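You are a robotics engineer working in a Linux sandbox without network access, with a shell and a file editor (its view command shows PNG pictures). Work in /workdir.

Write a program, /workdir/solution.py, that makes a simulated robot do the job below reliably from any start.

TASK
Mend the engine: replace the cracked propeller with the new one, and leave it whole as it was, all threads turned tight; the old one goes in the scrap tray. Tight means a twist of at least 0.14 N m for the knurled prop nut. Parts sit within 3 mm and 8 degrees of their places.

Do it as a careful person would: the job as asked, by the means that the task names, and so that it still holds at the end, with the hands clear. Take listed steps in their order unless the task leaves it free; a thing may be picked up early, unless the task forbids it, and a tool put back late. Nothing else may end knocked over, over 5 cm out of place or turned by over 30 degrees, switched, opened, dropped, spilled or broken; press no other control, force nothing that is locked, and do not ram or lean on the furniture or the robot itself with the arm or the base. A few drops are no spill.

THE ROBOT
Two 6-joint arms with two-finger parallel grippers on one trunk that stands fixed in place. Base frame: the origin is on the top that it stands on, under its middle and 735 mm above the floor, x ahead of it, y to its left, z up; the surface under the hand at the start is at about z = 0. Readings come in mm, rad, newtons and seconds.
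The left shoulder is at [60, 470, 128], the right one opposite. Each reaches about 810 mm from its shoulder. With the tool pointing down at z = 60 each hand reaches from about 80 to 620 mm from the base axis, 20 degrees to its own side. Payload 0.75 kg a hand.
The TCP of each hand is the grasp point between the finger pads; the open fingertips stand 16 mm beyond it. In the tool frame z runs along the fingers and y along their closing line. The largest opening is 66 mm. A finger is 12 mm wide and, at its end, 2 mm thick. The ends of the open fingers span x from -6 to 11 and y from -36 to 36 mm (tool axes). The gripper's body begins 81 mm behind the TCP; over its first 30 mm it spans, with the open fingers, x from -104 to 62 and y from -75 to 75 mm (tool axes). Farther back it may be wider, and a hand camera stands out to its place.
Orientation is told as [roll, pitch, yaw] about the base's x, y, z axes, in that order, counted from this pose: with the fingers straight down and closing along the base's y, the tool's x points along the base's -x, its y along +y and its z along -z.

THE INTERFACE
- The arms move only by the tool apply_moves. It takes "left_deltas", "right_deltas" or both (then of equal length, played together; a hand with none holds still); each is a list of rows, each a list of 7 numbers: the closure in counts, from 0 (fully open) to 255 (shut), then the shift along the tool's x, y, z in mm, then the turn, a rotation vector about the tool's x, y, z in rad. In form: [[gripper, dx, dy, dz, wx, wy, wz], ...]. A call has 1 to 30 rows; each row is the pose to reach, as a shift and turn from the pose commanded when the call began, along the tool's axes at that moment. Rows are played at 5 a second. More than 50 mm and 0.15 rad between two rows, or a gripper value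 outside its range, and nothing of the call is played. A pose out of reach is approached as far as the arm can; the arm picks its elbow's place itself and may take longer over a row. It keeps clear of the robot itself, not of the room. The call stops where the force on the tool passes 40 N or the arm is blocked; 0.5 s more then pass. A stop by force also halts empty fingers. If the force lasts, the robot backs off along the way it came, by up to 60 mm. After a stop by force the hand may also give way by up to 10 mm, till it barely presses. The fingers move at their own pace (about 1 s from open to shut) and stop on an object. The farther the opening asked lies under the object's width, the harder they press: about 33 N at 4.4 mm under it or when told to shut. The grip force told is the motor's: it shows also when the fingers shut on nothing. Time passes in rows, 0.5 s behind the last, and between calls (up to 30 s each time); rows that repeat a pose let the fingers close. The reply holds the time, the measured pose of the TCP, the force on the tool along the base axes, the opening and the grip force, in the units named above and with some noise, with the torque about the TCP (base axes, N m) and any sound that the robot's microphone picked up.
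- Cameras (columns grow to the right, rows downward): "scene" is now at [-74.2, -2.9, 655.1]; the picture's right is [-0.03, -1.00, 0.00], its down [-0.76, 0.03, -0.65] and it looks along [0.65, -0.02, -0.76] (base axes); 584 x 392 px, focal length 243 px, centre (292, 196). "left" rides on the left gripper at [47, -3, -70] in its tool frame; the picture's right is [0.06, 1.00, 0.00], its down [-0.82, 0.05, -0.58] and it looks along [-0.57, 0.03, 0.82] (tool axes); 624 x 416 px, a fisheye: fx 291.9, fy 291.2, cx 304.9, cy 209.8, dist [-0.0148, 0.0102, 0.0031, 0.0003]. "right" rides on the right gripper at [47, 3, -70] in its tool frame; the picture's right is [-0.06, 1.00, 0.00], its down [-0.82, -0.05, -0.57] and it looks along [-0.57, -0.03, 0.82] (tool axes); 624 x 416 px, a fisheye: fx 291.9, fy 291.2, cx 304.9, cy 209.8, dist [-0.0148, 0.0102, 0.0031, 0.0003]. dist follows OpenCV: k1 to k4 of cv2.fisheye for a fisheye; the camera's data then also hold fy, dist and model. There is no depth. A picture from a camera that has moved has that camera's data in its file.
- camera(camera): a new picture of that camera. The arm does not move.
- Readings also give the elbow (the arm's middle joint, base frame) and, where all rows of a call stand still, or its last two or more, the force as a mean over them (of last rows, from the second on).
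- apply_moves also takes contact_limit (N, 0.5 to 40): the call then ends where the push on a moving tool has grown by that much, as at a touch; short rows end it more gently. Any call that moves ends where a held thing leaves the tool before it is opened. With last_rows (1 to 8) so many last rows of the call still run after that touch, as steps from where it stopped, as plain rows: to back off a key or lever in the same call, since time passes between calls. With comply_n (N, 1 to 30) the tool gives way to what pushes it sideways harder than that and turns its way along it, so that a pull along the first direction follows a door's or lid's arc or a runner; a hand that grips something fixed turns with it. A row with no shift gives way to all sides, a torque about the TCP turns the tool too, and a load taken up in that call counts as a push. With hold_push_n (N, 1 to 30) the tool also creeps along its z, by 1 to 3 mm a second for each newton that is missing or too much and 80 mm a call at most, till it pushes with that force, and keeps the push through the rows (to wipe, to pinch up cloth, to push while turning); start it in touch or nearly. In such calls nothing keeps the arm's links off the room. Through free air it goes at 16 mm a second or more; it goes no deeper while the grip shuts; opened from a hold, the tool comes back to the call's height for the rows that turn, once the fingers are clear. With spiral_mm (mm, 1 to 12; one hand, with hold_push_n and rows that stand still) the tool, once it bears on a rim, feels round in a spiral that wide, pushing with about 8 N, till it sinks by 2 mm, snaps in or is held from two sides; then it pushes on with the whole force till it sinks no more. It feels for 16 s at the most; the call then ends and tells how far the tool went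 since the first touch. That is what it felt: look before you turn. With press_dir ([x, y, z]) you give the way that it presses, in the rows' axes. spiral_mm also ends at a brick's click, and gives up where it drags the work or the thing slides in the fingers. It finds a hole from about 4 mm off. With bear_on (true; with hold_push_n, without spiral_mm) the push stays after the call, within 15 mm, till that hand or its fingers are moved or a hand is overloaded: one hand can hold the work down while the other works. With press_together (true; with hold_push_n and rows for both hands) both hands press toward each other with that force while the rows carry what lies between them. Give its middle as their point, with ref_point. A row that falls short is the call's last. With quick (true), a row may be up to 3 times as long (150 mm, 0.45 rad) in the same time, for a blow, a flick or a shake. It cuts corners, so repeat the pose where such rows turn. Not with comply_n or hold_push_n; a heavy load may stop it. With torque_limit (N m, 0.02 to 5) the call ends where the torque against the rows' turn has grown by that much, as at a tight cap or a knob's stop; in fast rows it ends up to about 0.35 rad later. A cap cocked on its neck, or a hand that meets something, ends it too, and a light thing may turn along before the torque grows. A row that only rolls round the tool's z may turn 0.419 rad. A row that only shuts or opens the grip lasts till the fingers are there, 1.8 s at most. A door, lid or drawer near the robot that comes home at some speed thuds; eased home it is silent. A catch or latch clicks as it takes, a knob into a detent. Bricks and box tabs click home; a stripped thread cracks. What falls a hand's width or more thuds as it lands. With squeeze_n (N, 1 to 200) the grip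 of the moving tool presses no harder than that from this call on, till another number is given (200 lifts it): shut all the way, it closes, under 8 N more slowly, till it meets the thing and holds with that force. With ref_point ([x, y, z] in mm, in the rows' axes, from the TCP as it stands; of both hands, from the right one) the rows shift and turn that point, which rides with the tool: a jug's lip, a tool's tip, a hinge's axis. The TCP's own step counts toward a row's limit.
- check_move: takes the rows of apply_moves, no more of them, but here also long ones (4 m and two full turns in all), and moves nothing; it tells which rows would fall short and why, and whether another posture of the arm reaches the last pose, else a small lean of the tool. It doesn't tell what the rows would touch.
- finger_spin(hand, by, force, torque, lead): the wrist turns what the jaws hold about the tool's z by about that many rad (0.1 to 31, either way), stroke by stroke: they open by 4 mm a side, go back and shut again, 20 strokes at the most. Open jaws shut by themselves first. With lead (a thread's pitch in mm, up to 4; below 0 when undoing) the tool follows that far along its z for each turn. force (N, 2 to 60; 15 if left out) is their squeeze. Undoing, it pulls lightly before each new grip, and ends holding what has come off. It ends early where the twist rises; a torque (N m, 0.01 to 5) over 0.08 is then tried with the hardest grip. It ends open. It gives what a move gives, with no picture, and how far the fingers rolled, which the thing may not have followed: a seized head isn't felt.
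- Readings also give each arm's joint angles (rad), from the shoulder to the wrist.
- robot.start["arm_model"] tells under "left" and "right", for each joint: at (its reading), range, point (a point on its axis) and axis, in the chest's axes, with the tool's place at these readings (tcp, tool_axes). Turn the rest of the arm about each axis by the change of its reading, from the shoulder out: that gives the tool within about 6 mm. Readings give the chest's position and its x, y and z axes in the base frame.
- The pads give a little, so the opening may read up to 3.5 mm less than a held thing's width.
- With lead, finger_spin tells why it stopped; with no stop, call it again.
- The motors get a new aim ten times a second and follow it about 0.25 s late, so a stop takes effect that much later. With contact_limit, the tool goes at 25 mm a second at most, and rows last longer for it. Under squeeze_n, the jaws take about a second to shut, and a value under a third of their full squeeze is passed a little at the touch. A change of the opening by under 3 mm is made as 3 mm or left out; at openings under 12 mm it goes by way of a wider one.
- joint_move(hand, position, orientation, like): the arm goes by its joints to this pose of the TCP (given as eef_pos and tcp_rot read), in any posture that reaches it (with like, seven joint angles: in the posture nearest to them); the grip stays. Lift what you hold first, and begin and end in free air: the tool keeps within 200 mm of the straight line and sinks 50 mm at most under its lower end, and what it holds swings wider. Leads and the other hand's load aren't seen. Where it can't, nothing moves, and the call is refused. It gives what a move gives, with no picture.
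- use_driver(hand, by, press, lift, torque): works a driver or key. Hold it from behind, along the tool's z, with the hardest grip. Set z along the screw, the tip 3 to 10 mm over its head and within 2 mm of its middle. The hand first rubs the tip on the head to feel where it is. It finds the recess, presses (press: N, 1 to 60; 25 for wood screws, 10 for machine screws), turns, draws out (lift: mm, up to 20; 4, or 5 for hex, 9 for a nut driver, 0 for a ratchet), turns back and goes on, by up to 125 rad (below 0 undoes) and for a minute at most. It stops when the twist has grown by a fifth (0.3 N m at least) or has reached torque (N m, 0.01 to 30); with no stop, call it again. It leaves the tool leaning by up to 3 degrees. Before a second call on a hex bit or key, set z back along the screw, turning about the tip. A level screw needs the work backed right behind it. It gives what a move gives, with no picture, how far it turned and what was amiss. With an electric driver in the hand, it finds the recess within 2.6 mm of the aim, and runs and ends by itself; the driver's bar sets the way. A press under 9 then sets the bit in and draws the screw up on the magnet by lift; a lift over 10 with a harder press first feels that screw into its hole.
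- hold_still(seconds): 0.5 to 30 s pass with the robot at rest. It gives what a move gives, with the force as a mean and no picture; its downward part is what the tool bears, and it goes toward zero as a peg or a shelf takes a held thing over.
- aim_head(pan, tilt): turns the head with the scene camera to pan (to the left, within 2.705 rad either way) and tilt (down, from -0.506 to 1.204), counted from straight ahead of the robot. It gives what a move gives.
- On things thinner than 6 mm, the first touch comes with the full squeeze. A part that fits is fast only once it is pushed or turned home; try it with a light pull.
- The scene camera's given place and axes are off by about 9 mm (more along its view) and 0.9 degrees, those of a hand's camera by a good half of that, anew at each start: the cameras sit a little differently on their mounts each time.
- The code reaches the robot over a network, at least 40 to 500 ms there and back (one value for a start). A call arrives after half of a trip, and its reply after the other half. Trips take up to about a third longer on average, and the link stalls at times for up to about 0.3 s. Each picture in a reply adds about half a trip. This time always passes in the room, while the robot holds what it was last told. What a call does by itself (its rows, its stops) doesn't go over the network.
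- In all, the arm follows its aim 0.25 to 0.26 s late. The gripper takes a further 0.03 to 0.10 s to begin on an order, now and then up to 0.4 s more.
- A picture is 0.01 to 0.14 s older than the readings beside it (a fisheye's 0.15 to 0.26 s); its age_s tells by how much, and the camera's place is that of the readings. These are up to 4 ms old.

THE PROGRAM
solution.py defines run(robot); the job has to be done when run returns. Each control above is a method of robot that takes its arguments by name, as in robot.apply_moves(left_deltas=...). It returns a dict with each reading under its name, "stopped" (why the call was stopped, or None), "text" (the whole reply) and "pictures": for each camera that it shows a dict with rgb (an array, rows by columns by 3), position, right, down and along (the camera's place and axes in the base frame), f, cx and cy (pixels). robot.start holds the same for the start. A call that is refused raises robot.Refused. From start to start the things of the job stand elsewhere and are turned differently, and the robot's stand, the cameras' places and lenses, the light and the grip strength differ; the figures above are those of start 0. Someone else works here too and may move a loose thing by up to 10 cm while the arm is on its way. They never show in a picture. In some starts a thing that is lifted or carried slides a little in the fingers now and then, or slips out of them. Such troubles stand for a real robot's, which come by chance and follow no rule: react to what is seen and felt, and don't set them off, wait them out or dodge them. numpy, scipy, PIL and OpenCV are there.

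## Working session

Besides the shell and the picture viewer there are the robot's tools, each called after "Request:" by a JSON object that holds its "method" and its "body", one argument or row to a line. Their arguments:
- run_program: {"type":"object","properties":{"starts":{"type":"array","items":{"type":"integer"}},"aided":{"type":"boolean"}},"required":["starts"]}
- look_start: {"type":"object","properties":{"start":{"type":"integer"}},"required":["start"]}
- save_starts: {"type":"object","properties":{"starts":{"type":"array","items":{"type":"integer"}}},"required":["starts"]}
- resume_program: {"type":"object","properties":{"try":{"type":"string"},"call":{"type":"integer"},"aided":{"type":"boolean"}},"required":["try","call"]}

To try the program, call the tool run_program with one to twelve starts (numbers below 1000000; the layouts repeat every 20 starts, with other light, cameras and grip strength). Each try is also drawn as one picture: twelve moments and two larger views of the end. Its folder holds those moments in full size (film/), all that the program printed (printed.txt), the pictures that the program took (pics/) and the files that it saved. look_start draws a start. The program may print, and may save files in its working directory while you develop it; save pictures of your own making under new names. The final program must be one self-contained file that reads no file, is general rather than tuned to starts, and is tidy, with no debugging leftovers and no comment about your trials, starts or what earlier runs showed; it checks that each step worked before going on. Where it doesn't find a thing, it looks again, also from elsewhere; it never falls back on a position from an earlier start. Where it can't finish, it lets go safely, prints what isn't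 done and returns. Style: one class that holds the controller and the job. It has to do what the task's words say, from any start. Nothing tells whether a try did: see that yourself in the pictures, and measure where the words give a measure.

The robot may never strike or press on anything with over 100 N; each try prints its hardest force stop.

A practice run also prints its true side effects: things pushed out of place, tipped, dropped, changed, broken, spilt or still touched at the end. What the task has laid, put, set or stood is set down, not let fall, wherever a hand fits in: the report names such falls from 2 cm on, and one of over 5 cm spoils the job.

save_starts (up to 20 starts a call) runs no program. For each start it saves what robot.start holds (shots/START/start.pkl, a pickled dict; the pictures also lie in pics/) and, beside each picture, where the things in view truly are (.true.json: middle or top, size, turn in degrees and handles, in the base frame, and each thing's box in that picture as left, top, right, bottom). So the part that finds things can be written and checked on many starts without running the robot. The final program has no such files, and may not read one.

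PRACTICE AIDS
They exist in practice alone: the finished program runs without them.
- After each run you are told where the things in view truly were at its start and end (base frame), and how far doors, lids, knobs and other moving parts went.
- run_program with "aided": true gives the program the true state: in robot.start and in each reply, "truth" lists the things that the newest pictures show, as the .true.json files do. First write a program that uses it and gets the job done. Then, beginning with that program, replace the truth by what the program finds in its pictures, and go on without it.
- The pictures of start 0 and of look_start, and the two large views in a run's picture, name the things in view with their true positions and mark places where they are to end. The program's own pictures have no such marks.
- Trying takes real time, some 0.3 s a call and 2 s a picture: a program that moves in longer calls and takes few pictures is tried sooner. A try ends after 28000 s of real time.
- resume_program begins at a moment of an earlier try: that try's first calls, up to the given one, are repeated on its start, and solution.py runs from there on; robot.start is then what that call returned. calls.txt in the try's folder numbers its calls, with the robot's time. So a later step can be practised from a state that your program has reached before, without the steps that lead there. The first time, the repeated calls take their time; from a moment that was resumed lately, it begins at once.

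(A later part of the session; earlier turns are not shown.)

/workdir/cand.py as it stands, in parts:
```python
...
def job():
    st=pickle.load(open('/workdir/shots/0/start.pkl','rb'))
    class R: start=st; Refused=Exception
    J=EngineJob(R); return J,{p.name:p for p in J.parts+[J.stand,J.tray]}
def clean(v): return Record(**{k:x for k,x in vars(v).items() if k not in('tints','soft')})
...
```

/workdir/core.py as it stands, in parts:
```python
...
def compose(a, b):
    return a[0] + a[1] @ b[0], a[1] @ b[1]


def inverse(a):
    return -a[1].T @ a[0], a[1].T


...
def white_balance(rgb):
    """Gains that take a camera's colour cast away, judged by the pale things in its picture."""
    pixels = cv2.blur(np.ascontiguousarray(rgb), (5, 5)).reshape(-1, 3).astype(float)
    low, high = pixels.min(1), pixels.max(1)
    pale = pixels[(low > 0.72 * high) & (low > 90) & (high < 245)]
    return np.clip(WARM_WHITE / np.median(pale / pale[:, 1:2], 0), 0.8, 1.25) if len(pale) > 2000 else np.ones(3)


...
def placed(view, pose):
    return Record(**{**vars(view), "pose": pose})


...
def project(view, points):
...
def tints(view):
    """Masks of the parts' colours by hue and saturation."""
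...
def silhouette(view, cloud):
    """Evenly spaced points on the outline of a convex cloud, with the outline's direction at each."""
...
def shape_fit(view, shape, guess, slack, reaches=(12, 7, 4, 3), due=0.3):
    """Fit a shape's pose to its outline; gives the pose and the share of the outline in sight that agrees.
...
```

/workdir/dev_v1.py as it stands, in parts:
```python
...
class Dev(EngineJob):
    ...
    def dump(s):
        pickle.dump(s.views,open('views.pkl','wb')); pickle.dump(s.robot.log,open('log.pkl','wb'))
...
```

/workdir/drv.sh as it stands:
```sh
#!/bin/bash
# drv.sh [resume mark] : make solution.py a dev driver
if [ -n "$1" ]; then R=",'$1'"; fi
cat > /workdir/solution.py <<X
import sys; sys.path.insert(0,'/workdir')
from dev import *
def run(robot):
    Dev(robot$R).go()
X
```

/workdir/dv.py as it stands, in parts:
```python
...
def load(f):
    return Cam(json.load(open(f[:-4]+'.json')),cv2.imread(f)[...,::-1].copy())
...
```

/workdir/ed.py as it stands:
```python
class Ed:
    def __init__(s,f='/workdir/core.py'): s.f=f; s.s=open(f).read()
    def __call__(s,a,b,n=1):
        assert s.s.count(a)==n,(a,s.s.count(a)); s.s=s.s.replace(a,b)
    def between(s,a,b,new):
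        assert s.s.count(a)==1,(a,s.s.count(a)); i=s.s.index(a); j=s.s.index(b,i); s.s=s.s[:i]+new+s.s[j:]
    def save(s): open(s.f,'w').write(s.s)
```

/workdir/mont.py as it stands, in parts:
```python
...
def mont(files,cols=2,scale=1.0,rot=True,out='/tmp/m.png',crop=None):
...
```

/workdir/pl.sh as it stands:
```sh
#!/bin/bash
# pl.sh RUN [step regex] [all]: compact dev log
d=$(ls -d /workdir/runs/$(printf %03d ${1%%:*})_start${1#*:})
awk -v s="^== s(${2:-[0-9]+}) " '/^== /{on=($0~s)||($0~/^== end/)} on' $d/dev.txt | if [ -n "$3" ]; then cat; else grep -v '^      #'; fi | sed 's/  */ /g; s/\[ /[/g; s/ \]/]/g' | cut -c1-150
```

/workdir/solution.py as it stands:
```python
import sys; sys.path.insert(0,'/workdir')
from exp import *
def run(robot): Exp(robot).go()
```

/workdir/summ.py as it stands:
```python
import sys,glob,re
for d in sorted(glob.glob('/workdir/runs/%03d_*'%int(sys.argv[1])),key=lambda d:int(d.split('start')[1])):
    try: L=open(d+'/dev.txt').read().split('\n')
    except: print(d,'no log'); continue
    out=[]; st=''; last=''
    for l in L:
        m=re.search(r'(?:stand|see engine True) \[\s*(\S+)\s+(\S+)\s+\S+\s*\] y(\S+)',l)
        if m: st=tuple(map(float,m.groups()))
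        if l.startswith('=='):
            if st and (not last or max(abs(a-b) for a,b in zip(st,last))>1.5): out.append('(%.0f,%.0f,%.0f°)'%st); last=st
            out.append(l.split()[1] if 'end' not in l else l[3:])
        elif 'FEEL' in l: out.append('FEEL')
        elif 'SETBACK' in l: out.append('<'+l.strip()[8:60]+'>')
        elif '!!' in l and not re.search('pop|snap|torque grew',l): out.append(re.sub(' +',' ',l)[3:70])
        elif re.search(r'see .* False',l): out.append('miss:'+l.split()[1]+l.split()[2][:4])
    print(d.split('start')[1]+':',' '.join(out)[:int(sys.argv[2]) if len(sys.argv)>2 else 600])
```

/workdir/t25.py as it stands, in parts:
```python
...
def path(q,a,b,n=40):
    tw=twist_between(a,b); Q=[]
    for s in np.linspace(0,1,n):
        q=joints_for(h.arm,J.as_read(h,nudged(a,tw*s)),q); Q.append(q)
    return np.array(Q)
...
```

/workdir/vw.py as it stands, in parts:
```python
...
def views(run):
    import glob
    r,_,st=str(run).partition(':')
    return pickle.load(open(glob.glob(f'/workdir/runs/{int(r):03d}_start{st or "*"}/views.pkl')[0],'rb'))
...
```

Request:
{"method": "run_program", "body": {
  "starts": [100,101,102,120,105,107],
  "aided": true
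}}

```text
start 100: the program ran to its end; ended at 863 s after 698 calls; force stops 0; side effects: none; picture: runs/033_start100/film.png
truly, at the start (base frame, mm): engine stand middle [327.0, -10.0, 77.0], turned -89.0 degrees; new propeller middle [442.0, -229.0, 26.0], turned -89.0 degrees; spinner cone middle [329.0, -10.0, 140.0], turned -89.0 degrees; cracked propeller middle [329.0, -10.0, 115.0], turned -89.0 degrees; scrap tray top [457.0, 196.0, 16.0], turned -89.0 degrees; teal project board middle [369.0, -10.0, 14.0], turned -89.0 degrees; scrap tray middle [457.0, 196.0, 23.0], turned -89.0 degrees; engine leaflet middle [646.0, -109.0, 133.0], turned -90.0 degrees
truly, at the end (base frame, mm): engine stand middle [326.0, -13.0, 77.0], turned -89.0 degrees; new propeller middle [442.0, -229.0, 26.0], turned -89.0 degrees; prop washer middle [328.0, -13.0, 124.0], turned -89.0 degrees; knurled prop nut middle [328.0, -14.0, 140.0], turned -112.0 degrees; spinner cone middle [292.0, -291.0, 46.0], turned -89.0 degrees; cracked propeller middle [328.0, -13.0, 115.0], turned -89.0 degrees; scrap tray top [457.0, 196.0, 16.0], turned -89.0 degrees; teal project board middle [369.0, -10.0, 14.0], turned -89.0 degrees; scrap tray middle [457.0, 196.0, 23.0], turned -89.0 degrees; engine leaflet middle [646.0, -109.0, 133.0], turned -90.0 degrees; drone prop middle [296.0, 709.0, 219.0], turned -7.0 degrees
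The engine is mended.

start 101: the program ran to its end; ended at 1146 s after 747 calls; force stops 0; side effects: none; picture: runs/033_start101/film.png
truly, at the start (base frame, mm): engine stand middle [328.0, -20.0, 77.0], turned -90.0 degrees; new propeller middle [440.0, -240.0, 26.0], turned -90.0 degrees; spinner cone middle [330.0, -20.0, 140.0], turned -90.0 degrees; cracked propeller middle [330.0, -20.0, 115.0], turned -90.0 degrees; scrap tray top [460.0, 185.0, 16.0], turned -90.0 degrees; teal project board middle [370.0, -20.0, 14.0], turned -90.0 degrees; scrap tray middle [460.0, 185.0, 23.0], turned -90.0 degrees; engine leaflet middle [641.0, -49.0, 133.0], turned -89.0 degrees
truly, at the end (base frame, mm): engine stand middle [329.0, -20.0, 77.0], turned -90.0 degrees; new propeller middle [440.0, -240.0, 26.0], turned -90.0 degrees; prop washer middle [330.0, -20.0, 124.0], turned -90.0 degrees; knurled prop nut middle [331.0, -20.0, 140.0], turned 22.0 degrees; spinner cone middle [289.0, -300.0, 46.0], turned -91.0 degrees; cracked propeller middle [330.0, -20.0, 115.0], turned -90.0 degrees; scrap tray top [460.0, 185.0, 16.0], turned -90.0 degrees; teal project board middle [370.0, -20.0, 14.0], turned -90.0 degrees; scrap tray middle [460.0, 185.0, 23.0], turned -90.0 degrees; engine leaflet middle [641.0, -49.0, 133.0], turned -89.0 degrees; drone prop middle [296.0, 709.0, 219.0], turned -7.0 degrees
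Trying again: the prop nut does not sit right
The engine is mended.

start 102: the program ran to its end; ended at 899 s after 696 calls; force stops 0; side effects: none; picture: runs/033_start102/film.png
truly, at the start (base frame, mm): engine stand middle [328.0, -70.0, 77.0], turned -90.0 degrees; new propeller middle [440.0, -290.0, 26.0], turned -90.0 degrees; spinner cone middle [330.0, -70.0, 140.0], turned -90.0 degrees; cracked propeller middle [330.0, -70.0, 115.0], turned -90.0 degrees; scrap tray top [460.0, 135.0, 16.0], turned -90.0 degrees; teal project board middle [370.0, -70.0, 14.0], turned -90.0 degrees; scrap tray middle [460.0, 135.0, 23.0], turned -90.0 degrees; engine leaflet middle [644.0, -190.0, 133.0], turned -89.0 degrees
truly, at the end (base frame, mm): engine stand middle [327.0, -72.0, 77.0], turned -90.0 degrees; new propeller middle [440.0, -290.0, 26.0], turned -90.0 degrees; prop washer middle [329.0, -72.0, 124.0], turned -89.0 degrees; knurled prop nut middle [329.0, -72.0, 140.0], turned -153.0 degrees; spinner cone middle [290.0, -349.0, 46.0], turned -90.0 degrees; cracked propeller middle [329.0, -72.0, 115.0], turned -90.0 degrees; scrap tray top [460.0, 135.0, 16.0], turned -90.0 degrees; teal project board middle [370.0, -70.0, 14.0], turned -90.0 degrees; scrap tray middle [460.0, 135.0, 23.0], turned -90.0 degrees; engine leaflet middle [644.0, -190.0, 133.0], turned -89.0 degrees
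The engine is mended.

start 120: the program ran to its end; ended at 1006 s after 775 calls; force stops 0; side effects: none; picture: runs/033_start120/film.png
truly, at the start (base frame, mm): engine stand middle [327.0, -10.0, 77.0], turned -89.0 degrees; new propeller middle [442.0, -229.0, 26.0], turned -89.0 degrees; spinner cone middle [329.0, -10.0, 140.0], turned -89.0 degrees; cracked propeller middle [329.0, -10.0, 115.0], turned -89.0 degrees; scrap tray top [457.0, 196.0, 16.0], turned -89.0 degrees; teal project board middle [369.0, -10.0, 14.0], turned -89.0 degrees; scrap tray middle [457.0, 196.0, 23.0], turned -89.0 degrees; engine leaflet middle [646.0, -109.0, 133.0], turned -90.0 degrees
truly, at the end (base frame, mm): engine stand middle [326.0, -13.0, 77.0], turned -89.0 degrees; new propeller middle [442.0, -229.0, 26.0], turned -89.0 degrees; prop washer middle [328.0, -13.0, 124.0], turned -89.0 degrees; knurled prop nut middle [328.0, -13.0, 140.0], turned -112.0 degrees; spinner cone middle [292.0, -291.0, 46.0], turned -90.0 degrees; cracked propeller middle [328.0, -13.0, 115.0], turned -89.0 degrees; scrap tray top [457.0, 196.0, 16.0], turned -89.0 degrees; teal project board middle [369.0, -10.0, 14.0], turned -89.0 degrees; scrap tray middle [457.0, 196.0, 23.0], turned -89.0 degrees; engine leaflet middle [646.0, -109.0, 133.0], turned -90.0 degrees; drone prop middle [296.0, 709.0, 219.0], turned -7.0 degrees
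Trying again: the prop nut does not sit right
Trying again: the prop nut does not sit right
The engine is mended.

start 105: the program ran to its end; ended at 1475 s after 966 calls; force stops 0; side effects: none; picture: runs/033_start105/film.png
truly, at the start (base frame, mm): engine stand middle [328.0, -20.0, 77.0], turned -90.0 degrees; new propeller middle [440.0, -240.0, 26.0], turned -90.0 degrees; spinner cone middle [330.0, -20.0, 140.0], turned -90.0 degrees; cracked propeller middle [330.0, -20.0, 115.0], turned -90.0 degrees; scrap tray top [460.0, 185.0, 16.0], turned -90.0 degrees; scrap tray middle [460.0, 185.0, 23.0], turned -90.0 degrees; teal project board middle [370.0, -20.0, 14.0], turned -90.0 degrees; engine leaflet middle [639.0, -38.0, 133.0], turned -91.0 degrees
truly, at the end (base frame, mm): engine stand middle [337.0, -20.0, 77.0], turned -94.0 degrees; new propeller middle [339.0, -20.0, 115.0], turned -94.0 degrees; prop washer middle [339.0, -20.0, 124.0], turned -118.0 degrees; knurled prop nut middle [339.0, -20.0, 140.0], turned -161.0 degrees; spinner cone middle [290.0, -301.0, 46.0], turned -90.0 degrees; cracked propeller middle [460.0, 185.0, 22.0], turned -90.0 degrees; scrap tray top [459.0, 186.0, 16.0], turned -90.0 degrees; teal project board middle [370.0, -20.0, 14.0], turned -90.0 degrees; scrap tray middle [459.0, 186.0, 23.0], turned -90.0 degrees; engine leaflet middle [639.0, -38.0, 133.0], turned -91.0 degrees
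Trying again: the spinner cone slipped out of the fingers
Trying again: the washer slipped out of the fingers
Trying again: the washer slipped out of the fingers
Trying again: the fingers missed the washer
Trying again: the prop nut does not sit right
Trying again: the prop nut does not sit right
Trying again: the prop nut slipped out of the fingers
Trying again: the prop nut does not sit right
Trying again: the prop nut does not come off
Trying again: the prop nut does not come off
Trying again: the prop nut does not come off
Trying again: the prop nut does not come off
Stopped: too many setbacks. Not done: put the nut on; tighten the nut; put the spinner cone on; take the hands away.

start 107: the program ran to its end; ended at 1715 s after 1020 calls; force stops 0; side effects: none; picture: runs/033_start107/film.png
truly, at the start (base frame, mm): engine stand middle [328.0, -19.0, 77.0], turned -91.0 degrees; new propeller middle [437.0, -241.0, 26.0], turned -91.0 degrees; spinner cone middle [330.0, -19.0, 140.0], turned -91.0 degrees; cracked propeller middle [330.0, -19.0, 115.0], turned -91.0 degrees; scrap tray top [464.0, 184.0, 16.0], turned -91.0 degrees; scrap tray middle [464.0, 184.0, 23.0], turned -91.0 degrees; teal project board middle [370.0, -20.0, 14.0], turned -91.0 degrees; engine leaflet middle [643.0, -20.0, 133.0], turned -90.0 degrees
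truly, at the end (base frame, mm): engine stand middle [325.0, -25.0, 77.0], turned -92.0 degrees; new propeller middle [327.0, -25.0, 115.0], turned -92.0 degrees; spinner cone middle [327.0, -25.0, 140.0], turned -92.0 degrees; cracked propeller middle [463.0, 182.0, 22.0], turned -91.0 degrees; scrap tray top [463.0, 184.0, 16.0], turned -91.0 degrees; scrap tray middle [463.0, 184.0, 23.0], turned -91.0 degrees; teal project board middle [370.0, -19.0, 14.0], turned -91.0 degrees; engine leaflet middle [643.0, -20.0, 133.0], turned -90.0 degrees
Trying again: the prop nut slipped out of the fingers
Trying again: the washer slipped out of the fingers
Trying again: the cracked propeller slipped out of the fingers
Trying again: the new propeller slipped out of the fingers
Trying again: the washer slipped out of the fingers
The engine is mended.
```

```bash
cd /workdir && for s in 101 120 105; do echo "--- $s"; ./pl.sh 33:$s | grep -B7 -A1 'not sit right' | grep -v view | cut -c1-130; done; ./pl.sh 33:105 7 all | grep -m1 -B26 'not come off' | cut -c1-110
```

```text
--- 101
 TRUE #676 knurled prop nut [-40. 0. 134. 114. 0.]
 lower False [-39.9 -0.2 134.1] goal [-39.7 -0.2 131.] drag 3.3
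 held [-0.9 -0. 18.7] world [-39.9 -0.4 134.3] y0.4 tilt [-0.2 -3.7] 
 see engine True [-39.6 -0. 12.] y0.8 
 see prop nut True [-39.8 0.9 131.3] y0.5 | stand [-39.8 -0.3 12.] y0.5
 SETBACK the prop nut does not sit right
== s10 #689 on
--- 120
 TRUE #503 knurled prop nut [-42. -4. 134. -22. 0.]
 lower False [-42.7 -4.7 134.4] goal [-42.3 -4.4 131.] drag 2.8
 held [0. -0.1 18.3] world [-42.4 -4.5 134.] y0.6 tilt [-0.2 -2.] 
 see engine True [-42.1 -4.1 12.] y0.5 
 see prop nut True [-42.3 -3. 131.2] y0.4 | stand [-42.1 -4. 12.] y0.4
 SETBACK the prop nut does not sit right
== s7 #514 on
--
 TRUE #717 knurled prop nut [-41. -3. 134. -21. 0.]
 lower False [-41.8 -3.9 134.4] goal [-41.6 -3.3 131.] drag 2.9
 held [-0.6 0.1 17.] world [-41.7 -3.3 133.8] y0.6 tilt [0.4 -2.8] 
 see engine True [-41.4 -3.1 12.] y0.6 
 see prop nut True [-41.6 -2.1 131.4] y0.5 | stand [-41.4 -2.9 12.] y0.5
 SETBACK the prop nut does not sit right
== s10 #728 on
--- 105
 TRUE #725 knurled prop nut [-40. -2. 134. -51. 0.]
 lower False [-40.4 -3. 135.4] goal [-39.8 -2.6 131.] drag 2.5
 held [-0.2 -0.2 19.3] world [-40. -2.5 133.8] y-0.5 tilt [-0.3 -0.4] 
 see engine True [-39.7 -2.3 12.] y-0.2 
 see prop nut True [-39.9 -0.1 129.4] y-0.2 | stand [-39.7 -2.2 12.] y-0.2
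 SETBACK the prop nut does not sit right
== s7 #736 put the nut on
--
 TRUE #770 knurled prop nut [-40. -2. 134. -55. 0.]
 lower False [-39.5 -1.7 134.5] goal [-39.7 -2.3 131.] drag 3.8
 held [2.4 0. 15.3] world [-39.7 -2.5 134.9] y0.1 tilt [-0.5 -1.5] 
 see engine True [-39.6 -2.3 12.] y-0.1 
 see prop nut True [-39.6 -0.7 131.4] y-0.3 | stand [-39.5 -2.2 12.] y-0.3
 SETBACK the prop nut does not sit right
== s7 #784 put the nut on
--
 lower False [-39.6 -2. 135.3] goal [-39.5 -2.3 131.] drag 3.7
 held [-0.6 0.2 13.9] world [-39.7 -2.4 135.6] y-1.1 tilt [-0.3 -1.7] 
 see engine True [-39.3 -2. 12.] y-1.5 
 TRUE #850 knurled prop nut [-39. -2. 134. -67. 0.]
 see prop nut True [-39.7 -1. 131.3] y-1.5 | stand [-39.3 -2. 12.] y-1.5
 SETBACK the prop nut does not sit right
== s7 #859 put the nut on
 TRUE #873 prop washer [-40. -6. 122. -25. 0.]
 TRUE #873 knurled prop nut [-41. -5. 135. -68. 0.]
 #873 r [-40.8 -3.8 132.3] cz38 Fz -24.0 Tz -0.02 op 21.1 
 TRUE #874 engine stand [-41. -4. 15. -2. 0.]
 TRUE #874 new propeller [-40. -5. 112. -1. 0.]
 TRUE #874 prop washer [-39. -5. 124. -25. 0.]
 TRUE #874 knurled prop nut [-40. -4. 137. -68. 0.]
 #874 r [-39.6 -2.9 133.6] cz39 Fz -23.6 Tz 0.02 op 21.1 
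 TRUE #875 engine stand [-40. -2. 15. -2. 1.]
 TRUE #875 new propeller [-38. -3. 112. -1. 1.]
 TRUE #875 prop washer [-38. -3. 125. -25. 1.]
 TRUE #875 knurled prop nut [-38. -2. 138. -68. 1.]
 #875 r [-38.5 -0.6 134.8] cz41 Fz -19.3 Tz -0.01 op 21.1 
 TRUE #876 engine stand [-39. 0. 12. -2. 1.]
 TRUE #876 new propeller [-38. -1. 109. -1. 1.]
 TRUE #876 prop washer [-37. -1. 122. -25. 1.]
 TRUE #876 knurled prop nut [-38. -1. 135. -68. 1.]
 #876 r [-37.8 0.6 132.] cz40 Fz -14.9 Tz 0.01 op 21.1 
 TRUE #877 new propeller [-36. -1. 109. -2. 0.]
 TRUE #877 knurled prop nut [-36. 0. 134. -68. 0.]
 #877 r [-36.1 1.4 131.1] cz37 Fz -3.6 Tz -0.01 op 21.1 
 #878 r [-36. 1.4 131.1] cz33 Fz 0.9 Tz 0.03 op 21.1 
 #879 r [-38.2 1.6 152.3] cz30 Fz 1.0 Tz -0.03 op 33.2 
 #880 r [-38.9 0.5 156.3] cz31 Fz -2.9 Tz 0.0 op 33.2 
 #881 r [-38.7 0.9 164.3] cz28 Fz -4.1 Tz -0.04 op 33.2 
 #882 r [-38.4 1.5 172.3] cz25 Fz -3.2 Tz 0.02 op 33.2 
 SETBACK the prop nut does not come off
```

```bash
cd /workdir && cat > t33.py <<'E'
from cand import *
# dataset of mounted-nut views with known height
def one(d):
    V=pickle.load(open(d+'/views.pkl','rb')); L=open(d+'/dev.txt').read().split('\n'); i=None; out=[]; z=None; step=''; k=0
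    G=white_balance([v for v in V if v.hand=='right'][0].rgb) if d[5:8]<'028' else 1
    for n,l in enumerate(L):
        if l.startswith('=='): step=l; k=0
        m=re.match(r'  view(\d+)',l)
        if m: i=int(m[1])
        m=re.match(r'   see prop nut True \[(.*?)\] y(\S+) ?\| stand \[(.*?)\] y(\S+)',l)
        if not m: continue
        k+=1; p=np.array(m[1].split(),float); z=None
        if 'take the nut off' in step and k<=2 and p[2]<130: z=126
        elif re.search('nut on| on$',step) or 'tighten' in step and k==1: z=134
        elif 'tighten' in step and L[n+1].startswith('=='): z=126
        if z:
            v=clean(V[i]); v.rgb=np.uint8(np.clip(v.rgb*G+.5,0,255)); v.hidden=None; v.now=None
            out.append((d[5:],i,z,np.array(m[3].split(),float),v))
    return out
if __name__=='__main__':
    with Pool(2) as p: O=sum(p.map(one,sorted(glob.glob('runs/02[48]_*')+glob.glob('runs/033_*'))),[])
    pickle.dump(O,open('/tmp/nutz.pkl','wb')); print(len(O))
E
python t33.py; cat > t34.py <<'E'
from cand import *
O=pickle.load(open('/tmp/nutz.pkl','rb')); J,P=job(); nut=P['prop nut']; np.set_printoptions(precision=2)
def mask(v,kind):
    tints(v); h,s,val=np.moveaxis(cv2.cvtColor(v.soft+1,cv2.COLOR_RGB2HSV),2,0)
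    lo,hs,ss={'old':(30,(0,1),(.36,.36)),'new':(24,(24,33,38,48),(.88,.6,.48,.36)),'n30':(30,(30,33,38,48),(.66,.6,.48,.36)),'n30b':(30,(30,38,48),(.56,.46,.36))}[kind]
    v.tints['brass']=(h>lo)&(h<135)&(s>np.interp(h,hs,ss))&(val>14)|(h>40)&(h<100)&(s>.08)&(val>240)
for kind in('old','new','n30','n30b'):
  for xy in(.6,.2):
    R=[]
    for d,i,z,st,v in O:
        mask(v,kind); p,s=shape_fit(v,nut,(np.r_[st[:2],z],np.eye(3)),[xy,xy,4,0,0,0]); R.append((z,v.tool[0][2]>175,p[0][2]-z,np.hypot(*(p[0]-st)[:2]),s))
    R=np.array(R); print(kind,xy,*['%d%s %s'%(z,'NF'[f],np.percentile(R[(R[:,0]==z)&(R[:,1]==f),2],[0,10,50,90,100]).round(1)) for z,f in((126,0),(126,1),(134,0))],'sup',np.percentile(R[:,4],[0,5,50]))
E
python t34.py
```

```text
161
old 0.6 126N [-0.5 -0.2  0.6  1.2  1.3] 126F [-1.7 -1.   0.1  1.   1.7] 134N [-2.3 -0.9  0.1  0.4  0.9] sup [0.49 0.54 0.66]
old 0.2 126N [-0.6 -0.5 -0.3  0.1  0.4] 126F [-0.6 -0.5 -0.1  0.3  0.4] 134N [-1.5 -0.9 -0.3  0.3  0.6] sup [0.46 0.52 0.65]
new 0.6 126N [-0.6  0.2  0.8  1.1  1.2] 126F [-2.1 -1.6 -0.9  0.1  1.1] 134N [-4.7 -3.  -0.3  0.4  0.7] sup [0.51 0.54 0.68]
new 0.2 126N [-0.7 -0.5 -0.3  0.2  0.5] 126F [-0.8 -0.6 -0.2  0.1  0.2] 134N [-1.8 -1.4 -0.4  0.2  0.4] sup [0.49 0.53 0.65]
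n30 0.6 126N [-1.1 -0.4  0.4  1.2  1.3] 126F [-2.4 -1.2 -0.6  0.4  1.3] 134N [-4.3 -3.  -0.3  0.4  0.7] sup [0.49 0.54 0.66]
n30 0.2 126N [-0.7 -0.6 -0.3  0.1  0.4] 126F [-0.9 -0.6 -0.2  0.1  0.2] 134N [-1.7 -1.4 -0.3  0.2  0.4] sup [0.47 0.52 0.64]
n30b 0.6 126N [-0.6 -0.2  0.6  1.2  1.3] 126F [-2.1 -1.1 -0.3  0.6  1.2] 134N [-3.9 -2.5 -0.1  0.4  0.7] sup [0.49 0.55 0.66]
n30b 0.2 126N [-0.6 -0.6 -0.3  0.1  0.4] 126F [-0.8 -0.6 -0.2  0.2  0.3] 134N [-1.7 -1.2 -0.4  0.2  0.4] sup [0.47 0.52 0.65]
```

```bash
cd /workdir && cat > /tmp/e.py <<'E'
import sys; sys.path.insert(0,'/workdir')
from ed import Ed
rep=Ed()
rep('[0.6, 0.6, 4, 0, 0, 0.1 * part.oblong]','[0.2, 0.2, 4, 0, 0, 0.1 * part.oblong]')
rep('if abs(part.pose[0][2] - seat) > 2.5 or','if part.pose[0][2] > seat + 2.5 or')
rep.save()
E
python /tmp/e.py; time python reg.py 28,33 "prop nut,washer,spinner cone,new propeller,cracked propeller"; python - <<'E'
import pickle
O=pickle.load(open('/tmp/reg.pkl','rb'))
for o in [o for o in O if (o[7]>1 and o[3]!='prop nut') or (o[5] and not o[6])][:20]: print(o)
E
```

```text
('cracked propeller', 'None', False, False, False) 1
('cracked propeller', 'None', True, True, False) 30
('new propeller', 'None', True, True, False) 62
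('prop nut', 'None', False, False, False) 4
('prop nut', 'None', True, True, False) 498
('prop nut', 'None', True, True, True) 52
('spinner cone', 'None', True, True, False) 77
('washer', 'None', False, False, False) 2
('washer', 'None', True, True, False) 82
real	0m34.012s
user	1m1.357s
sys	0m1.748s
```

```bash
cd /workdir && cp core.py core_v6.py && ./drv.sh
```

```text
(no output)
```

Request:
{"method": "run_program", "body": {
  "starts": [202,203,204,205,206,207,208,209,210,211,212,213],
  "aided": true
}}

```text
start 202: the program ran to its end; ended at 1292 s after 774 calls; force stops 0; side effects: none; picture: runs/034_start202/film.png
truly, at the start (base frame, mm): engine stand middle [328.0, -70.0, 77.0], turned -90.0 degrees; new propeller middle [440.0, -290.0, 26.0], turned -90.0 degrees; spinner cone middle [330.0, -70.0, 140.0], turned -90.0 degrees; cracked propeller middle [330.0, -70.0, 115.0], turned -90.0 degrees; scrap tray top [460.0, 135.0, 16.0], turned -90.0 degrees; teal project board middle [370.0, -70.0, 14.0], turned -90.0 degrees; scrap tray middle [460.0, 135.0, 23.0], turned -90.0 degrees; engine leaflet middle [644.0, -190.0, 133.0], turned -89.0 degrees
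truly, at the end (base frame, mm): engine stand middle [327.0, -71.0, 77.0], turned -90.0 degrees; new propeller middle [329.0, -72.0, 115.0], turned -89.0 degrees; spinner cone middle [329.0, -71.0, 140.0], turned -90.0 degrees; cracked propeller middle [458.0, 135.0, 22.0], turned -89.0 degrees; scrap tray top [455.0, 137.0, 16.0], turned -90.0 degrees; scrap tray middle [455.0, 137.0, 23.0], turned -90.0 degrees; teal project board middle [370.0, -70.0, 14.0], turned -90.0 degrees; engine leaflet middle [644.0, -190.0, 133.0], turned -89.0 degrees
The engine is mended.

start 203: the program ran to its end; ended at 918 s after 742 calls; force stops 0; side effects: none; picture: runs/034_start203/film.png
truly, at the start (base frame, mm): engine stand middle [332.0, -56.0, 77.0], turned -89.0 degrees; new propeller middle [448.0, -274.0, 26.0], turned -89.0 degrees; spinner cone middle [334.0, -56.0, 140.0], turned -89.0 degrees; cracked propeller middle [334.0, -56.0, 115.0], turned -89.0 degrees; scrap tray top [460.0, 151.0, 16.0], turned -89.0 degrees; teal project board middle [374.0, -55.0, 14.0], turned -89.0 degrees; scrap tray middle [460.0, 151.0, 23.0], turned -89.0 degrees; engine leaflet middle [643.0, -70.0, 133.0], turned -90.0 degrees
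truly, at the end (base frame, mm): engine stand middle [329.0, -61.0, 77.0], turned -90.0 degrees; new propeller middle [331.0, -62.0, 115.0], turned -89.0 degrees; spinner cone middle [331.0, -61.0, 140.0], turned -89.0 degrees; cracked propeller middle [457.0, 152.0, 22.0], turned -88.0 degrees; scrap tray top [455.0, 153.0, 16.0], turned -89.0 degrees; scrap tray middle [455.0, 153.0, 23.0], turned -89.0 degrees; teal project board middle [374.0, -55.0, 14.0], turned -89.0 degrees; engine leaflet middle [643.0, -70.0, 133.0], turned -90.0 degrees; drone prop middle [296.0, 659.0, 219.0], turned -7.0 degrees; drone prop middle [410.0, 664.0, 219.0], turned 1.0 degrees
The engine is mended.

start 204: the program ran to its end; ended at 895 s after 714 calls; force stops 0; side effects: none; picture: runs/034_start204/film.png
truly, at the start (base frame, mm): engine stand middle [328.0, -20.0, 77.0], turned -90.0 degrees; new propeller middle [440.0, -240.0, 26.0], turned -90.0 degrees; spinner cone middle [330.0, -20.0, 140.0], turned -90.0 degrees; cracked propeller middle [330.0, -20.0, 115.0], turned -90.0 degrees; scrap tray top [460.0, 185.0, 16.0], turned -90.0 degrees; teal project board middle [370.0, -20.0, 14.0], turned -90.0 degrees; scrap tray middle [460.0, 185.0, 23.0], turned -90.0 degrees; engine leaflet middle [643.0, -20.0, 133.0], turned -90.0 degrees
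truly, at the end (base frame, mm): engine stand middle [325.0, -25.0, 77.0], turned -92.0 degrees; new propeller middle [327.0, -25.0, 115.0], turned -91.0 degrees; spinner cone middle [327.0, -25.0, 140.0], turned -91.0 degrees; cracked propeller middle [459.0, 186.0, 22.0], turned -88.0 degrees; scrap tray top [454.0, 187.0, 16.0], turned -90.0 degrees; scrap tray middle [454.0, 187.0, 23.0], turned -90.0 degrees; teal project board middle [370.0, -20.0, 14.0], turned -90.0 degrees; engine leaflet middle [643.0, -20.0, 133.0], turned -90.0 degrees
The engine is mended.

start 205: the program ran to its end; ended at 972 s after 754 calls; force stops 0; side effects: none; picture: runs/034_start205/film.png
truly, at the start (base frame, mm): engine stand middle [328.0, -20.0, 77.0], turned -90.0 degrees; new propeller middle [440.0, -240.0, 26.0], turned -90.0 degrees; spinner cone middle [330.0, -20.0, 140.0], turned -90.0 degrees; cracked propeller middle [330.0, -20.0, 115.0], turned -90.0 degrees; scrap tray top [460.0, 185.0, 16.0], turned -90.0 degrees; teal project board middle [370.0, -20.0, 14.0], turned -90.0 degrees; scrap tray middle [460.0, 185.0, 23.0], turned -90.0 degrees; engine leaflet middle [639.0, -38.0, 133.0], turned -91.0 degrees
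truly, at the end (base frame, mm): engine stand middle [324.0, -26.0, 77.0], turned -84.0 degrees; new propeller middle [326.0, -26.0, 115.0], turned -84.0 degrees; spinner cone middle [326.0, -25.0, 140.0], turned -85.0 degrees; cracked propeller middle [456.0, 185.0, 22.0], turned -90.0 degrees; scrap tray top [454.0, 186.0, 16.0], turned -90.0 degrees; scrap tray middle [454.0, 186.0, 23.0], turned -90.0 degrees; teal project board middle [370.0, -20.0, 14.0], turned -90.0 degrees; engine leaflet middle [639.0, -38.0, 133.0], turned -91.0 degrees
/workdir/core.py:247: RuntimeWarning: invalid value encountered in scalar divide
  return weight @ offsets / weight.sum()
The engine is mended.

start 206: the program ran to its end; ended at 1042 s after 838 calls; force stops 0; side effects: none; picture: runs/034_start206/film.png
truly, at the start (base frame, mm): engine stand middle [328.0, -20.0, 77.0], turned -90.0 degrees; new propeller middle [440.0, -240.0, 26.0], turned -90.0 degrees; spinner cone middle [330.0, -20.0, 140.0], turned -90.0 degrees; cracked propeller middle [330.0, -20.0, 115.0], turned -90.0 degrees; scrap tray top [460.0, 185.0, 16.0], turned -90.0 degrees; teal project board middle [370.0, -20.0, 14.0], turned -90.0 degrees; scrap tray middle [460.0, 185.0, 23.0], turned -90.0 degrees; engine leaflet middle [643.0, -20.0, 133.0], turned -90.0 degrees
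truly, at the end (base frame, mm): engine stand middle [325.0, -26.0, 77.0], turned -90.0 degrees; new propeller middle [327.0, -26.0, 115.0], turned -89.0 degrees; spinner cone middle [327.0, -26.0, 140.0], turned -91.0 degrees; cracked propeller middle [459.0, 185.0, 22.0], turned -90.0 degrees; scrap tray top [457.0, 186.0, 16.0], turned -90.0 degrees; scrap tray middle [457.0, 186.0, 23.0], turned -90.0 degrees; teal project board middle [370.0, -20.0, 14.0], turned -90.0 degrees; engine leaflet middle [643.0, -20.0, 133.0], turned -90.0 degrees
Trying again: the prop nut is beside the shaft
The engine is mended.

start 207: the program ran to its end; ended at 1011 s after 778 calls; force stops 0; side effects: none; picture: runs/034_start207/film.png
truly, at the start (base frame, mm): engine stand middle [328.0, -19.0, 77.0], turned -91.0 degrees; new propeller middle [437.0, -241.0, 26.0], turned -91.0 degrees; spinner cone middle [330.0, -19.0, 140.0], turned -91.0 degrees; cracked propeller middle [330.0, -19.0, 115.0], turned -91.0 degrees; scrap tray top [464.0, 184.0, 16.0], turned -91.0 degrees; teal project board middle [370.0, -20.0, 14.0], turned -91.0 degrees; scrap tray middle [464.0, 184.0, 23.0], turned -91.0 degrees; engine leaflet middle [643.0, -20.0, 133.0], turned -90.0 degrees
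truly, at the end (base frame, mm): engine stand middle [325.0, -24.0, 77.0], turned -91.0 degrees; new propeller middle [327.0, -24.0, 115.0], turned -91.0 degrees; spinner cone middle [327.0, -24.0, 140.0], turned -91.0 degrees; cracked propeller middle [464.0, 185.0, 22.0], turned -91.0 degrees; scrap tray top [461.0, 185.0, 16.0], turned -91.0 degrees; scrap tray middle [461.0, 185.0, 23.0], turned -91.0 degrees; teal project board middle [370.0, -20.0, 14.0], turned -91.0 degrees; engine leaflet middle [643.0, -20.0, 133.0], turned -90.0 degrees
The engine is mended.

start 208: the program ran to its end; ended at 1164 s after 753 calls; force stops 0; side effects: none; picture: runs/034_start208/film.png
truly, at the start (base frame, mm): engine stand middle [329.0, -30.0, 77.0], turned -89.0 degrees; new propeller middle [445.0, -248.0, 26.0], turned -89.0 degrees; spinner cone middle [331.0, -30.0, 140.0], turned -89.0 degrees; cracked propeller middle [331.0, -30.0, 115.0], turned -89.0 degrees; scrap tray top [456.0, 177.0, 16.0], turned -89.0 degrees; teal project board middle [371.0, -29.0, 14.0], turned -89.0 degrees; scrap tray middle [456.0, 177.0, 23.0], turned -89.0 degrees; engine leaflet middle [643.0, -10.0, 133.0], turned -91.0 degrees
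truly, at the end (base frame, mm): engine stand middle [327.0, -34.0, 77.0], turned -89.0 degrees; new propeller middle [329.0, -34.0, 115.0], turned -89.0 degrees; spinner cone middle [329.0, -34.0, 140.0], turned -89.0 degrees; cracked propeller middle [458.0, 180.0, 22.0], turned -89.0 degrees; scrap tray top [459.0, 178.0, 16.0], turned -89.0 degrees; scrap tray middle [459.0, 178.0, 23.0], turned -89.0 degrees; teal project board middle [371.0, -29.0, 14.0], turned -89.0 degrees; engine leaflet middle [643.0, -10.0, 133.0], turned -91.0 degrees
The engine is mended.

start 209: the program ran to its end; ended at 1090 s after 759 calls; force stops 0; side effects: none; picture: runs/034_start209/film.png
truly, at the start (base frame, mm): engine stand middle [329.0, -20.0, 77.0], turned -89.0 degrees; new propeller middle [445.0, -238.0, 26.0], turned -89.0 degrees; spinner cone middle [331.0, -20.0, 140.0], turned -89.0 degrees; cracked propeller middle [331.0, -20.0, 115.0], turned -89.0 degrees; scrap tray top [457.0, 187.0, 16.0], turned -89.0 degrees; teal project board middle [371.0, -20.0, 14.0], turned -89.0 degrees; scrap tray middle [457.0, 187.0, 23.0], turned -89.0 degrees; engine leaflet middle [643.0, -20.0, 133.0], turned -90.0 degrees
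truly, at the end (base frame, mm): engine stand middle [327.0, -24.0, 77.0], turned -89.0 degrees; new propeller middle [329.0, -25.0, 115.0], turned -88.0 degrees; spinner cone middle [329.0, -24.0, 140.0], turned -88.0 degrees; cracked propeller middle [455.0, 187.0, 22.0], turned -88.0 degrees; scrap tray top [453.0, 188.0, 16.0], turned -89.0 degrees; scrap tray middle [453.0, 188.0, 23.0], turned -89.0 degrees; teal project board middle [371.0, -20.0, 14.0], turned -89.0 degrees; engine leaflet middle [643.0, -20.0, 133.0], turned -90.0 degrees
The engine is mended.

start 210: the program ran to its end; ended at 1235 s after 745 calls; force stops 0; side effects: none; picture: runs/034_start210/film.png
truly, at the start (base frame, mm): engine stand middle [328.0, -20.0, 77.0], turned -90.0 degrees; new propeller middle [440.0, -240.0, 26.0], turned -90.0 degrees; spinner cone middle [330.0, -20.0, 140.0], turned -90.0 degrees; cracked propeller middle [330.0, -20.0, 115.0], turned -90.0 degrees; scrap tray top [460.0, 185.0, 16.0], turned -90.0 degrees; teal project board middle [370.0, -20.0, 14.0], turned -90.0 degrees; scrap tray middle [460.0, 185.0, 23.0], turned -90.0 degrees; engine leaflet middle [638.0, -37.0, 133.0], turned -91.0 degrees
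truly, at the end (base frame, mm): engine stand middle [323.0, -26.0, 77.0], turned -91.0 degrees; new propeller middle [325.0, -27.0, 115.0], turned -91.0 degrees; spinner cone middle [325.0, -26.0, 140.0], turned -92.0 degrees; cracked propeller middle [458.0, 186.0, 22.0], turned -90.0 degrees; scrap tray top [455.0, 187.0, 16.0], turned -90.0 degrees; scrap tray middle [455.0, 187.0, 23.0], turned -90.0 degrees; teal project board middle [370.0, -20.0, 14.0], turned -90.0 degrees; engine leaflet middle [638.0, -37.0, 133.0], turned -91.0 degrees
The engine is mended.

start 211: the program ran to its end; ended at 967 s after 777 calls; force stops 0; side effects: none; picture: runs/034_start211/film.png
truly, at the start (base frame, mm): engine stand middle [328.0, -70.0, 77.0], turned -90.0 degrees; new propeller middle [440.0, -290.0, 26.0], turned -90.0 degrees; spinner cone middle [330.0, -70.0, 140.0], turned -90.0 degrees; cracked propeller middle [330.0, -70.0, 115.0], turned -90.0 degrees; scrap tray top [460.0, 135.0, 16.0], turned -90.0 degrees; teal project board middle [370.0, -70.0, 14.0], turned -90.0 degrees; scrap tray middle [460.0, 135.0, 23.0], turned -90.0 degrees; engine leaflet middle [638.0, -63.0, 133.0], turned -91.0 degrees
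truly, at the end (base frame, mm): engine stand middle [324.0, -77.0, 77.0], turned -91.0 degrees; new propeller middle [326.0, -76.0, 115.0], turned -90.0 degrees; spinner cone middle [326.0, -77.0, 140.0], turned -90.0 degrees; cracked propeller middle [463.0, 135.0, 22.0], turned -91.0 degrees; scrap tray top [462.0, 135.0, 16.0], turned -91.0 degrees; scrap tray middle [462.0, 135.0, 23.0], turned -91.0 degrees; teal project board middle [370.0, -70.0, 14.0], turned -90.0 degrees; engine leaflet middle [638.0, -63.0, 133.0], turned -91.0 degrees
The engine is mended.

start 212: the program ran to its end; ended at 1018 s after 797 calls; force stops 0; side effects: none; picture: runs/034_start212/film.png
truly, at the start (base frame, mm): engine stand middle [282.0, -81.0, 77.0], turned -89.0 degrees; new propeller middle [397.0, -300.0, 26.0], turned -89.0 degrees; spinner cone middle [284.0, -81.0, 140.0], turned -89.0 degrees; cracked propeller middle [284.0, -81.0, 115.0], turned -89.0 degrees; scrap tray top [412.0, 125.0, 16.0], turned -89.0 degrees; drone prop middle [360.0, 664.0, 219.0], turned 1.0 degrees; drone prop middle [246.0, 659.0, 219.0], turned -7.0 degrees; carbon arm middle [491.0, 635.0, 218.0], turned 4.0 degrees; racing drone middle [58.0, 731.0, 229.0], turned -2.0 degrees; teal project board middle [324.0, -81.0, 14.0], turned -89.0 degrees; engine leaflet middle [593.0, -70.0, 133.0], turned -90.0 degrees
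truly, at the end (base frame, mm): engine stand middle [279.0, -87.0, 77.0], turned -90.0 degrees; new propeller middle [281.0, -87.0, 115.0], turned -89.0 degrees; spinner cone middle [281.0, -87.0, 140.0], turned -90.0 degrees; cracked propeller middle [412.0, 126.0, 22.0], turned -89.0 degrees; scrap tray top [407.0, 127.0, 16.0], turned -89.0 degrees; scrap tray middle [407.0, 127.0, 23.0], turned -89.0 degrees; teal project board middle [324.0, -81.0, 14.0], turned -89.0 degrees; engine leaflet middle [593.0, -70.0, 133.0], turned -90.0 degrees
The engine is mended.

start 213: the program ran to its end; ended at 1040 s after 749 calls; force stops 0; side effects: none; picture: runs/034_start213/film.png
truly, at the start (base frame, mm): engine stand middle [328.0, -20.0, 77.0], turned -90.0 degrees; new propeller middle [440.0, -240.0, 26.0], turned -90.0 degrees; spinner cone middle [330.0, -20.0, 140.0], turned -90.0 degrees; cracked propeller middle [330.0, -20.0, 115.0], turned -90.0 degrees; scrap tray top [460.0, 185.0, 16.0], turned -90.0 degrees; teal project board middle [370.0, -20.0, 14.0], turned -90.0 degrees; scrap tray middle [460.0, 185.0, 23.0], turned -90.0 degrees; engine leaflet middle [641.0, -10.0, 133.0], turned -89.0 degrees
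truly, at the end (base frame, mm): engine stand middle [325.0, -28.0, 77.0], turned -92.0 degrees; new propeller middle [327.0, -28.0, 115.0], turned -92.0 degrees; spinner cone middle [327.0, -28.0, 140.0], turned -94.0 degrees; cracked propeller middle [458.0, 187.0, 22.0], turned -88.0 degrees; scrap tray top [454.0, 187.0, 16.0], turned -89.0 degrees; scrap tray middle [454.0, 187.0, 23.0], turned -89.0 degrees; teal project board middle [370.0, -20.0, 14.0], turned -90.0 degrees; engine leaflet middle [641.0, -10.0, 133.0], turned -89.0 degrees
The engine is mended.
```

```bash
cd /workdir; python summ.py 34 330; ./pl.sh 34:206 7 | cut -c1-120 | head -60
```

```text
202: s0 (-40,-3,0°) s1 (-40,-1,1°) s2 s3 s4 s5 s6 s7 s8 s9 s10 end #774 t1292 real 2046
203: s0 (-40,-3,-0°) s1 (-40,-0,0°) s2 (-41,-2,0°) s3 s4 s5 s6 s7 s8 (-44,-6,-1°) s9 s10 end #742 t918 real 1534
204: s0 (-40,-3,0°) s1 (-40,-0,0°) s2 s3 s4 s5 (-42,-0,1°) s6 s7 s8 (-42,-5,-2°) s9 s10 end #714 t895 real 1532
205: s0 (-40,-3,0°) s1 (-40,-0,0°) s2 (-43,-4,6°) s3 s4 s5 s6 s7 s8 (-44,-6,6°) s9 s10 end #754 t972 real 1687
206: s0 (-40,-3,0°) s1 (-40,-0,0°) s2 (-42,-3,1°) s3 s4 s5 s6 s7 <the prop nut is beside the shaft> s8 (-43,-6,0°) s9 s10 end #838 t1042 real 1741
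207: s0 (-40,-3,-0°) s1 (-40,-1,-0°) s2 (-42,-4,-1°) s3 s4 s5 s6 s7 s8 s9 (-44,-6,-0°) s10 end #778 t1011 real 1628
208: s0 (-40,-2,-0°) s1 (-40,-0,1°) s2 s3 (-41,-2,0°) s4 s5 s6 s7 s8 (-41,-4,-0°) s9 s10 end #753 t1164 real 1811
209: s0 (-40,-3,0°) s1 (-40,-1,1°) s2 (-42,-3,1°) s3 s4 s5 s6 s7 s8 s9 s10 end #759 t1090 real 1748
210: s0 (-40,-3,-0°) s1 (-40,-0,1°) s2 (-42,-3,0°) s3 s4 s5 s6 s7 s8 (-44,-6,-1°) s9 s10 end #745 t1235 real 1883
211: s0 (-40,-3,0°) s1 (-40,-0,1°) s2 (-42,-3,1°) s3 s4 s5 s6 s7 s8 (-43,-7,-1°) s9 s10 end #777 t967 real 1625
212: s0 (-40,-2,-0°) s1 (-40,-0,0°) s2 (-42,-4,1°) s3 s4 s5 s6 s7 FEEL s8 (-44,-6,-0°) s9 s10 end #797 t1018 real 1695
213: s0 (-40,-3,0°) s1 (-40,-0,0°) s2 s3 s4 s5 s6 s7 FEEL s8 (-43,-8,-2°) s9 s10 end #749 t1040 real 1721
== s7 #515 t637 put the nut on
 view45 #520 r sup54 sur [-0.4 0.2 0.7] tool [1.1 -238. 84.8]
 see prop nut True [0.1 -239.6 12.] y0.1 
 lower True [0.6 -239.1 12.9] goal [0.1 -239.6 12.] drag 2.6
 view46 #534 r sup33 sur [0.1 -0.1 -0.1] tool [0.6 -239.4 31.8]
 see prop nut True [0. -239.7 12.] y0.1 
 TRUE #537 knurled prop nut [-3. -242. 12. 180. 1.]
 TRUE #538 knurled prop nut [-2. -242. 14. 180. 1.]
 TRUE #539 knurled prop nut [0. -240. 20. 180. 1.]
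 TRUE #540 knurled prop nut [3. -238. 27. 180. 0.]
 TRUE #541 knurled prop nut [2. -238. 171. 180. 1.]
 TRUE #542 knurled prop nut [-41. -4. 181. 181. 0.]
 view47 #543 r sup53 sur [0.1 0.4 -0.2] tool [-41.1 -4.2 200.8]
 see engine True [-41.9 -3.3 12.] y1.5 
 held [0. 0.2 19.2] world [-41.2 -4.1 181.6] y1.1 tilt [0.9 -3.5] 
 TRUE #544 knurled prop nut [-40. -3. 174. 181. 2.]
 TRUE #545 knurled prop nut [-40. -2. 171. 181. 3.]
 TRUE #546 knurled prop nut [-42. -3. 165. 181. 3.]
 TRUE #547 knurled prop nut [-42. -2. 162. 181. 3.]
 TRUE #548 knurled prop nut [-42. -2. 156. 181. 4.]
 TRUE #549 knurled prop nut [-42. -2. 152. 181. 4.]
 TRUE #551 knurled prop nut [-42. -3. 145. 181. 4.]
 lower True [-42.3 -3.5 146.1] goal [-41.9 -3.3 151.] drag 3.1
 view48 #552 r sup51 sur [-0. -0.1 0.1] tool [-42.3 -2.3 165.4]
 held [0.2 0.1 19.1] world [-42.3 -3.7 146.4] y1.5 tilt [0.5 1.2] 
 see engine True [-42.2 -3.1 12.] y1.2 
 TRUE #553 knurled prop nut [-42. -3. 139. 182. 4.]
 TRUE #556 knurled prop nut [-42. -2. 135. 181. 3.]
 TRUE #557 knurled prop nut [-42. -3. 134. 181. 0.]
 lower False [-42.3 -3. 134.6] goal [-42.2 -3.1 131.] drag 4.2
 view49 #565 r sup47 sur [-0. -0.3 -0.] tool [-42.6 -2.3 153.6]
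 held [-6. -0.2 28.7] world [-41.9 2.5 124.7] y1.2 tilt [-0.1 6.4] 
 see engine True [-42. -2.9 12.] y1.3 
 SETBACK the prop nut is beside the shaft
 TRUE #567 knurled prop nut [-42. -2. 136. 180. 0.]
 TRUE #568 knurled prop nut [-42. -3. 139. 180. 0.]
 TRUE #569 knurled prop nut [-42. -3. 145. 180. 0.]
 TRUE #570 knurled prop nut [-42. -2. 153. 180. 0.]
 TRUE #571 knurled prop nut [-42. -2. 158. 180. 0.]
 TRUE #572 knurled prop nut [-42. -3. 162. 180. 0.]
 TRUE #573 knurled prop nut [-41. -2. 181. 180. 1.]
 TRUE #574 knurled prop nut [-40. -8. 168. 180. 6.]
 view50 #575 r sup48 sur [-0. 0. 0.6] tool [-40.3 -8.8 189.7]
 see engine True [-41.8 -3.2 12.] y1.4 
 held [0.1 0.4 19.4] world [-40.4 -7.9 170.3] y1.2 tilt [1. -6.6] 
 TRUE #576 knurled prop nut [-43. -8. 178. 181. 4.]
 TRUE #577 knurled prop nut [-42. -6. 179. 181. 2.]
 TRUE #578 knurled prop nut [-40. -4. 173. 181. 1.]
 TRUE #579 knurled prop nut [-40. -4. 170. 180. 1.]
 TRUE #580 knurled prop nut [-40. -2. 165. 180. 1.]
 TRUE #581 knurled prop nut [-41. -2. 159. 180. 1.]
 TRUE #582 knurled prop nut [-41. -2. 154. 180. 1.]
 TRUE #583 knurled prop nut [-41. -2. 151. 180. 1.]
 TRUE #584 knurled prop nut [-42. -2. 148. 180. 1.]
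 lower True [-42.1 -3. 149.5] goal [-41.8 -3.2 151.] drag 3.4
 view51 #585 r sup52 sur [-0.1 0.2 -0.7] tool [-42.5 -1.3 168.2]
 held [-0.2 0.2 19.5] world [-42.2 -2.5 148.8] y1.5 tilt [0.4 -2.4] 
 see engine True [-42.1 -3. 12.] y1.4 
 TRUE #586 knurled prop nut [-43. -4. 149. 180. 2.]
 TRUE #587 knurled prop nut [-42. -3. 152. 180. 3.]
```

```bash
cd /workdir && cat > t27.py <<'E'
from cand import *
J,P=job(); ims=[]; part=P['prop nut']
def draw(v,hold,col,im,sc):
    pv=placed(v,compose(inverse(compose(v.tool,hold)),v.pose))
    for c in part.solids:
        for p in project(pv,silhouette(pv,c)[0])[::2]: cv2.circle(im,tuple(np.int32(p*sc).tolist()),1,col,-1)
for run,i in eval(sys.argv[1]):
    v=clean(views(run)[i]); im=np.ascontiguousarray(np.uint8(255*(v.rgb[...,::-1]/255.)**.7)); im=cv2.resize(im,None,fx=2.4,fy=2.4)
    m=np.uint8(np.dstack([tints(v)['teal']*120,tints(v)['brass']*255,tints(v)['red']*255])); m=cv2.resize(m,None,fx=2.4,fy=2.4,interpolation=0)
    near=Record(**{**vars(v),'pose':compose(inverse(v.tool),v.pose),'fingers':(),'hidden':None})
    f=shape_fit(near,part,v.hold,[6,1,6,.015,.06,0],(24,14,8,4,3)); g=shape_fit(near,part,v.hold,[6,1,6,.015,.06,0],(8,4,3)); print(v.hold[0],f[0][0],f[1],g[0][0],g[1])
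    draw(v,v.hold,(0,255,0),im,2.4); draw(v,f[0],(255,0,255),im,2.4)
    ims.append(np.hstack([im[230:600,570:900],m[230:600,570:900]]))
mont(ims,2)
E
python t27.py "(('34:206',49),('34:206',48))"; ./pl.sh 34:205 2 all | awk '/TRUE.*engine stand/{print prev; print} {prev=$0}' | head -12
```

```text
[ 0.2  0.1 19.1] [-5.5 -0.3 27.8] 0.47435897435897434 [-0.   0.1 19.4] 0.47058823529411764
[ 0.   0.2 19.2] [ 0.2  0.1 18.9] 0.7558139534883721 [ 0.2  0.1 19.1] 0.7441860465116279
 #98 r [-41.5 -3.8 142.8] cz8 Fz 2.0 Tz 0.01 op 21.1 
 TRUE #99 engine stand [-45. -5. 12. 6. 0.]
```

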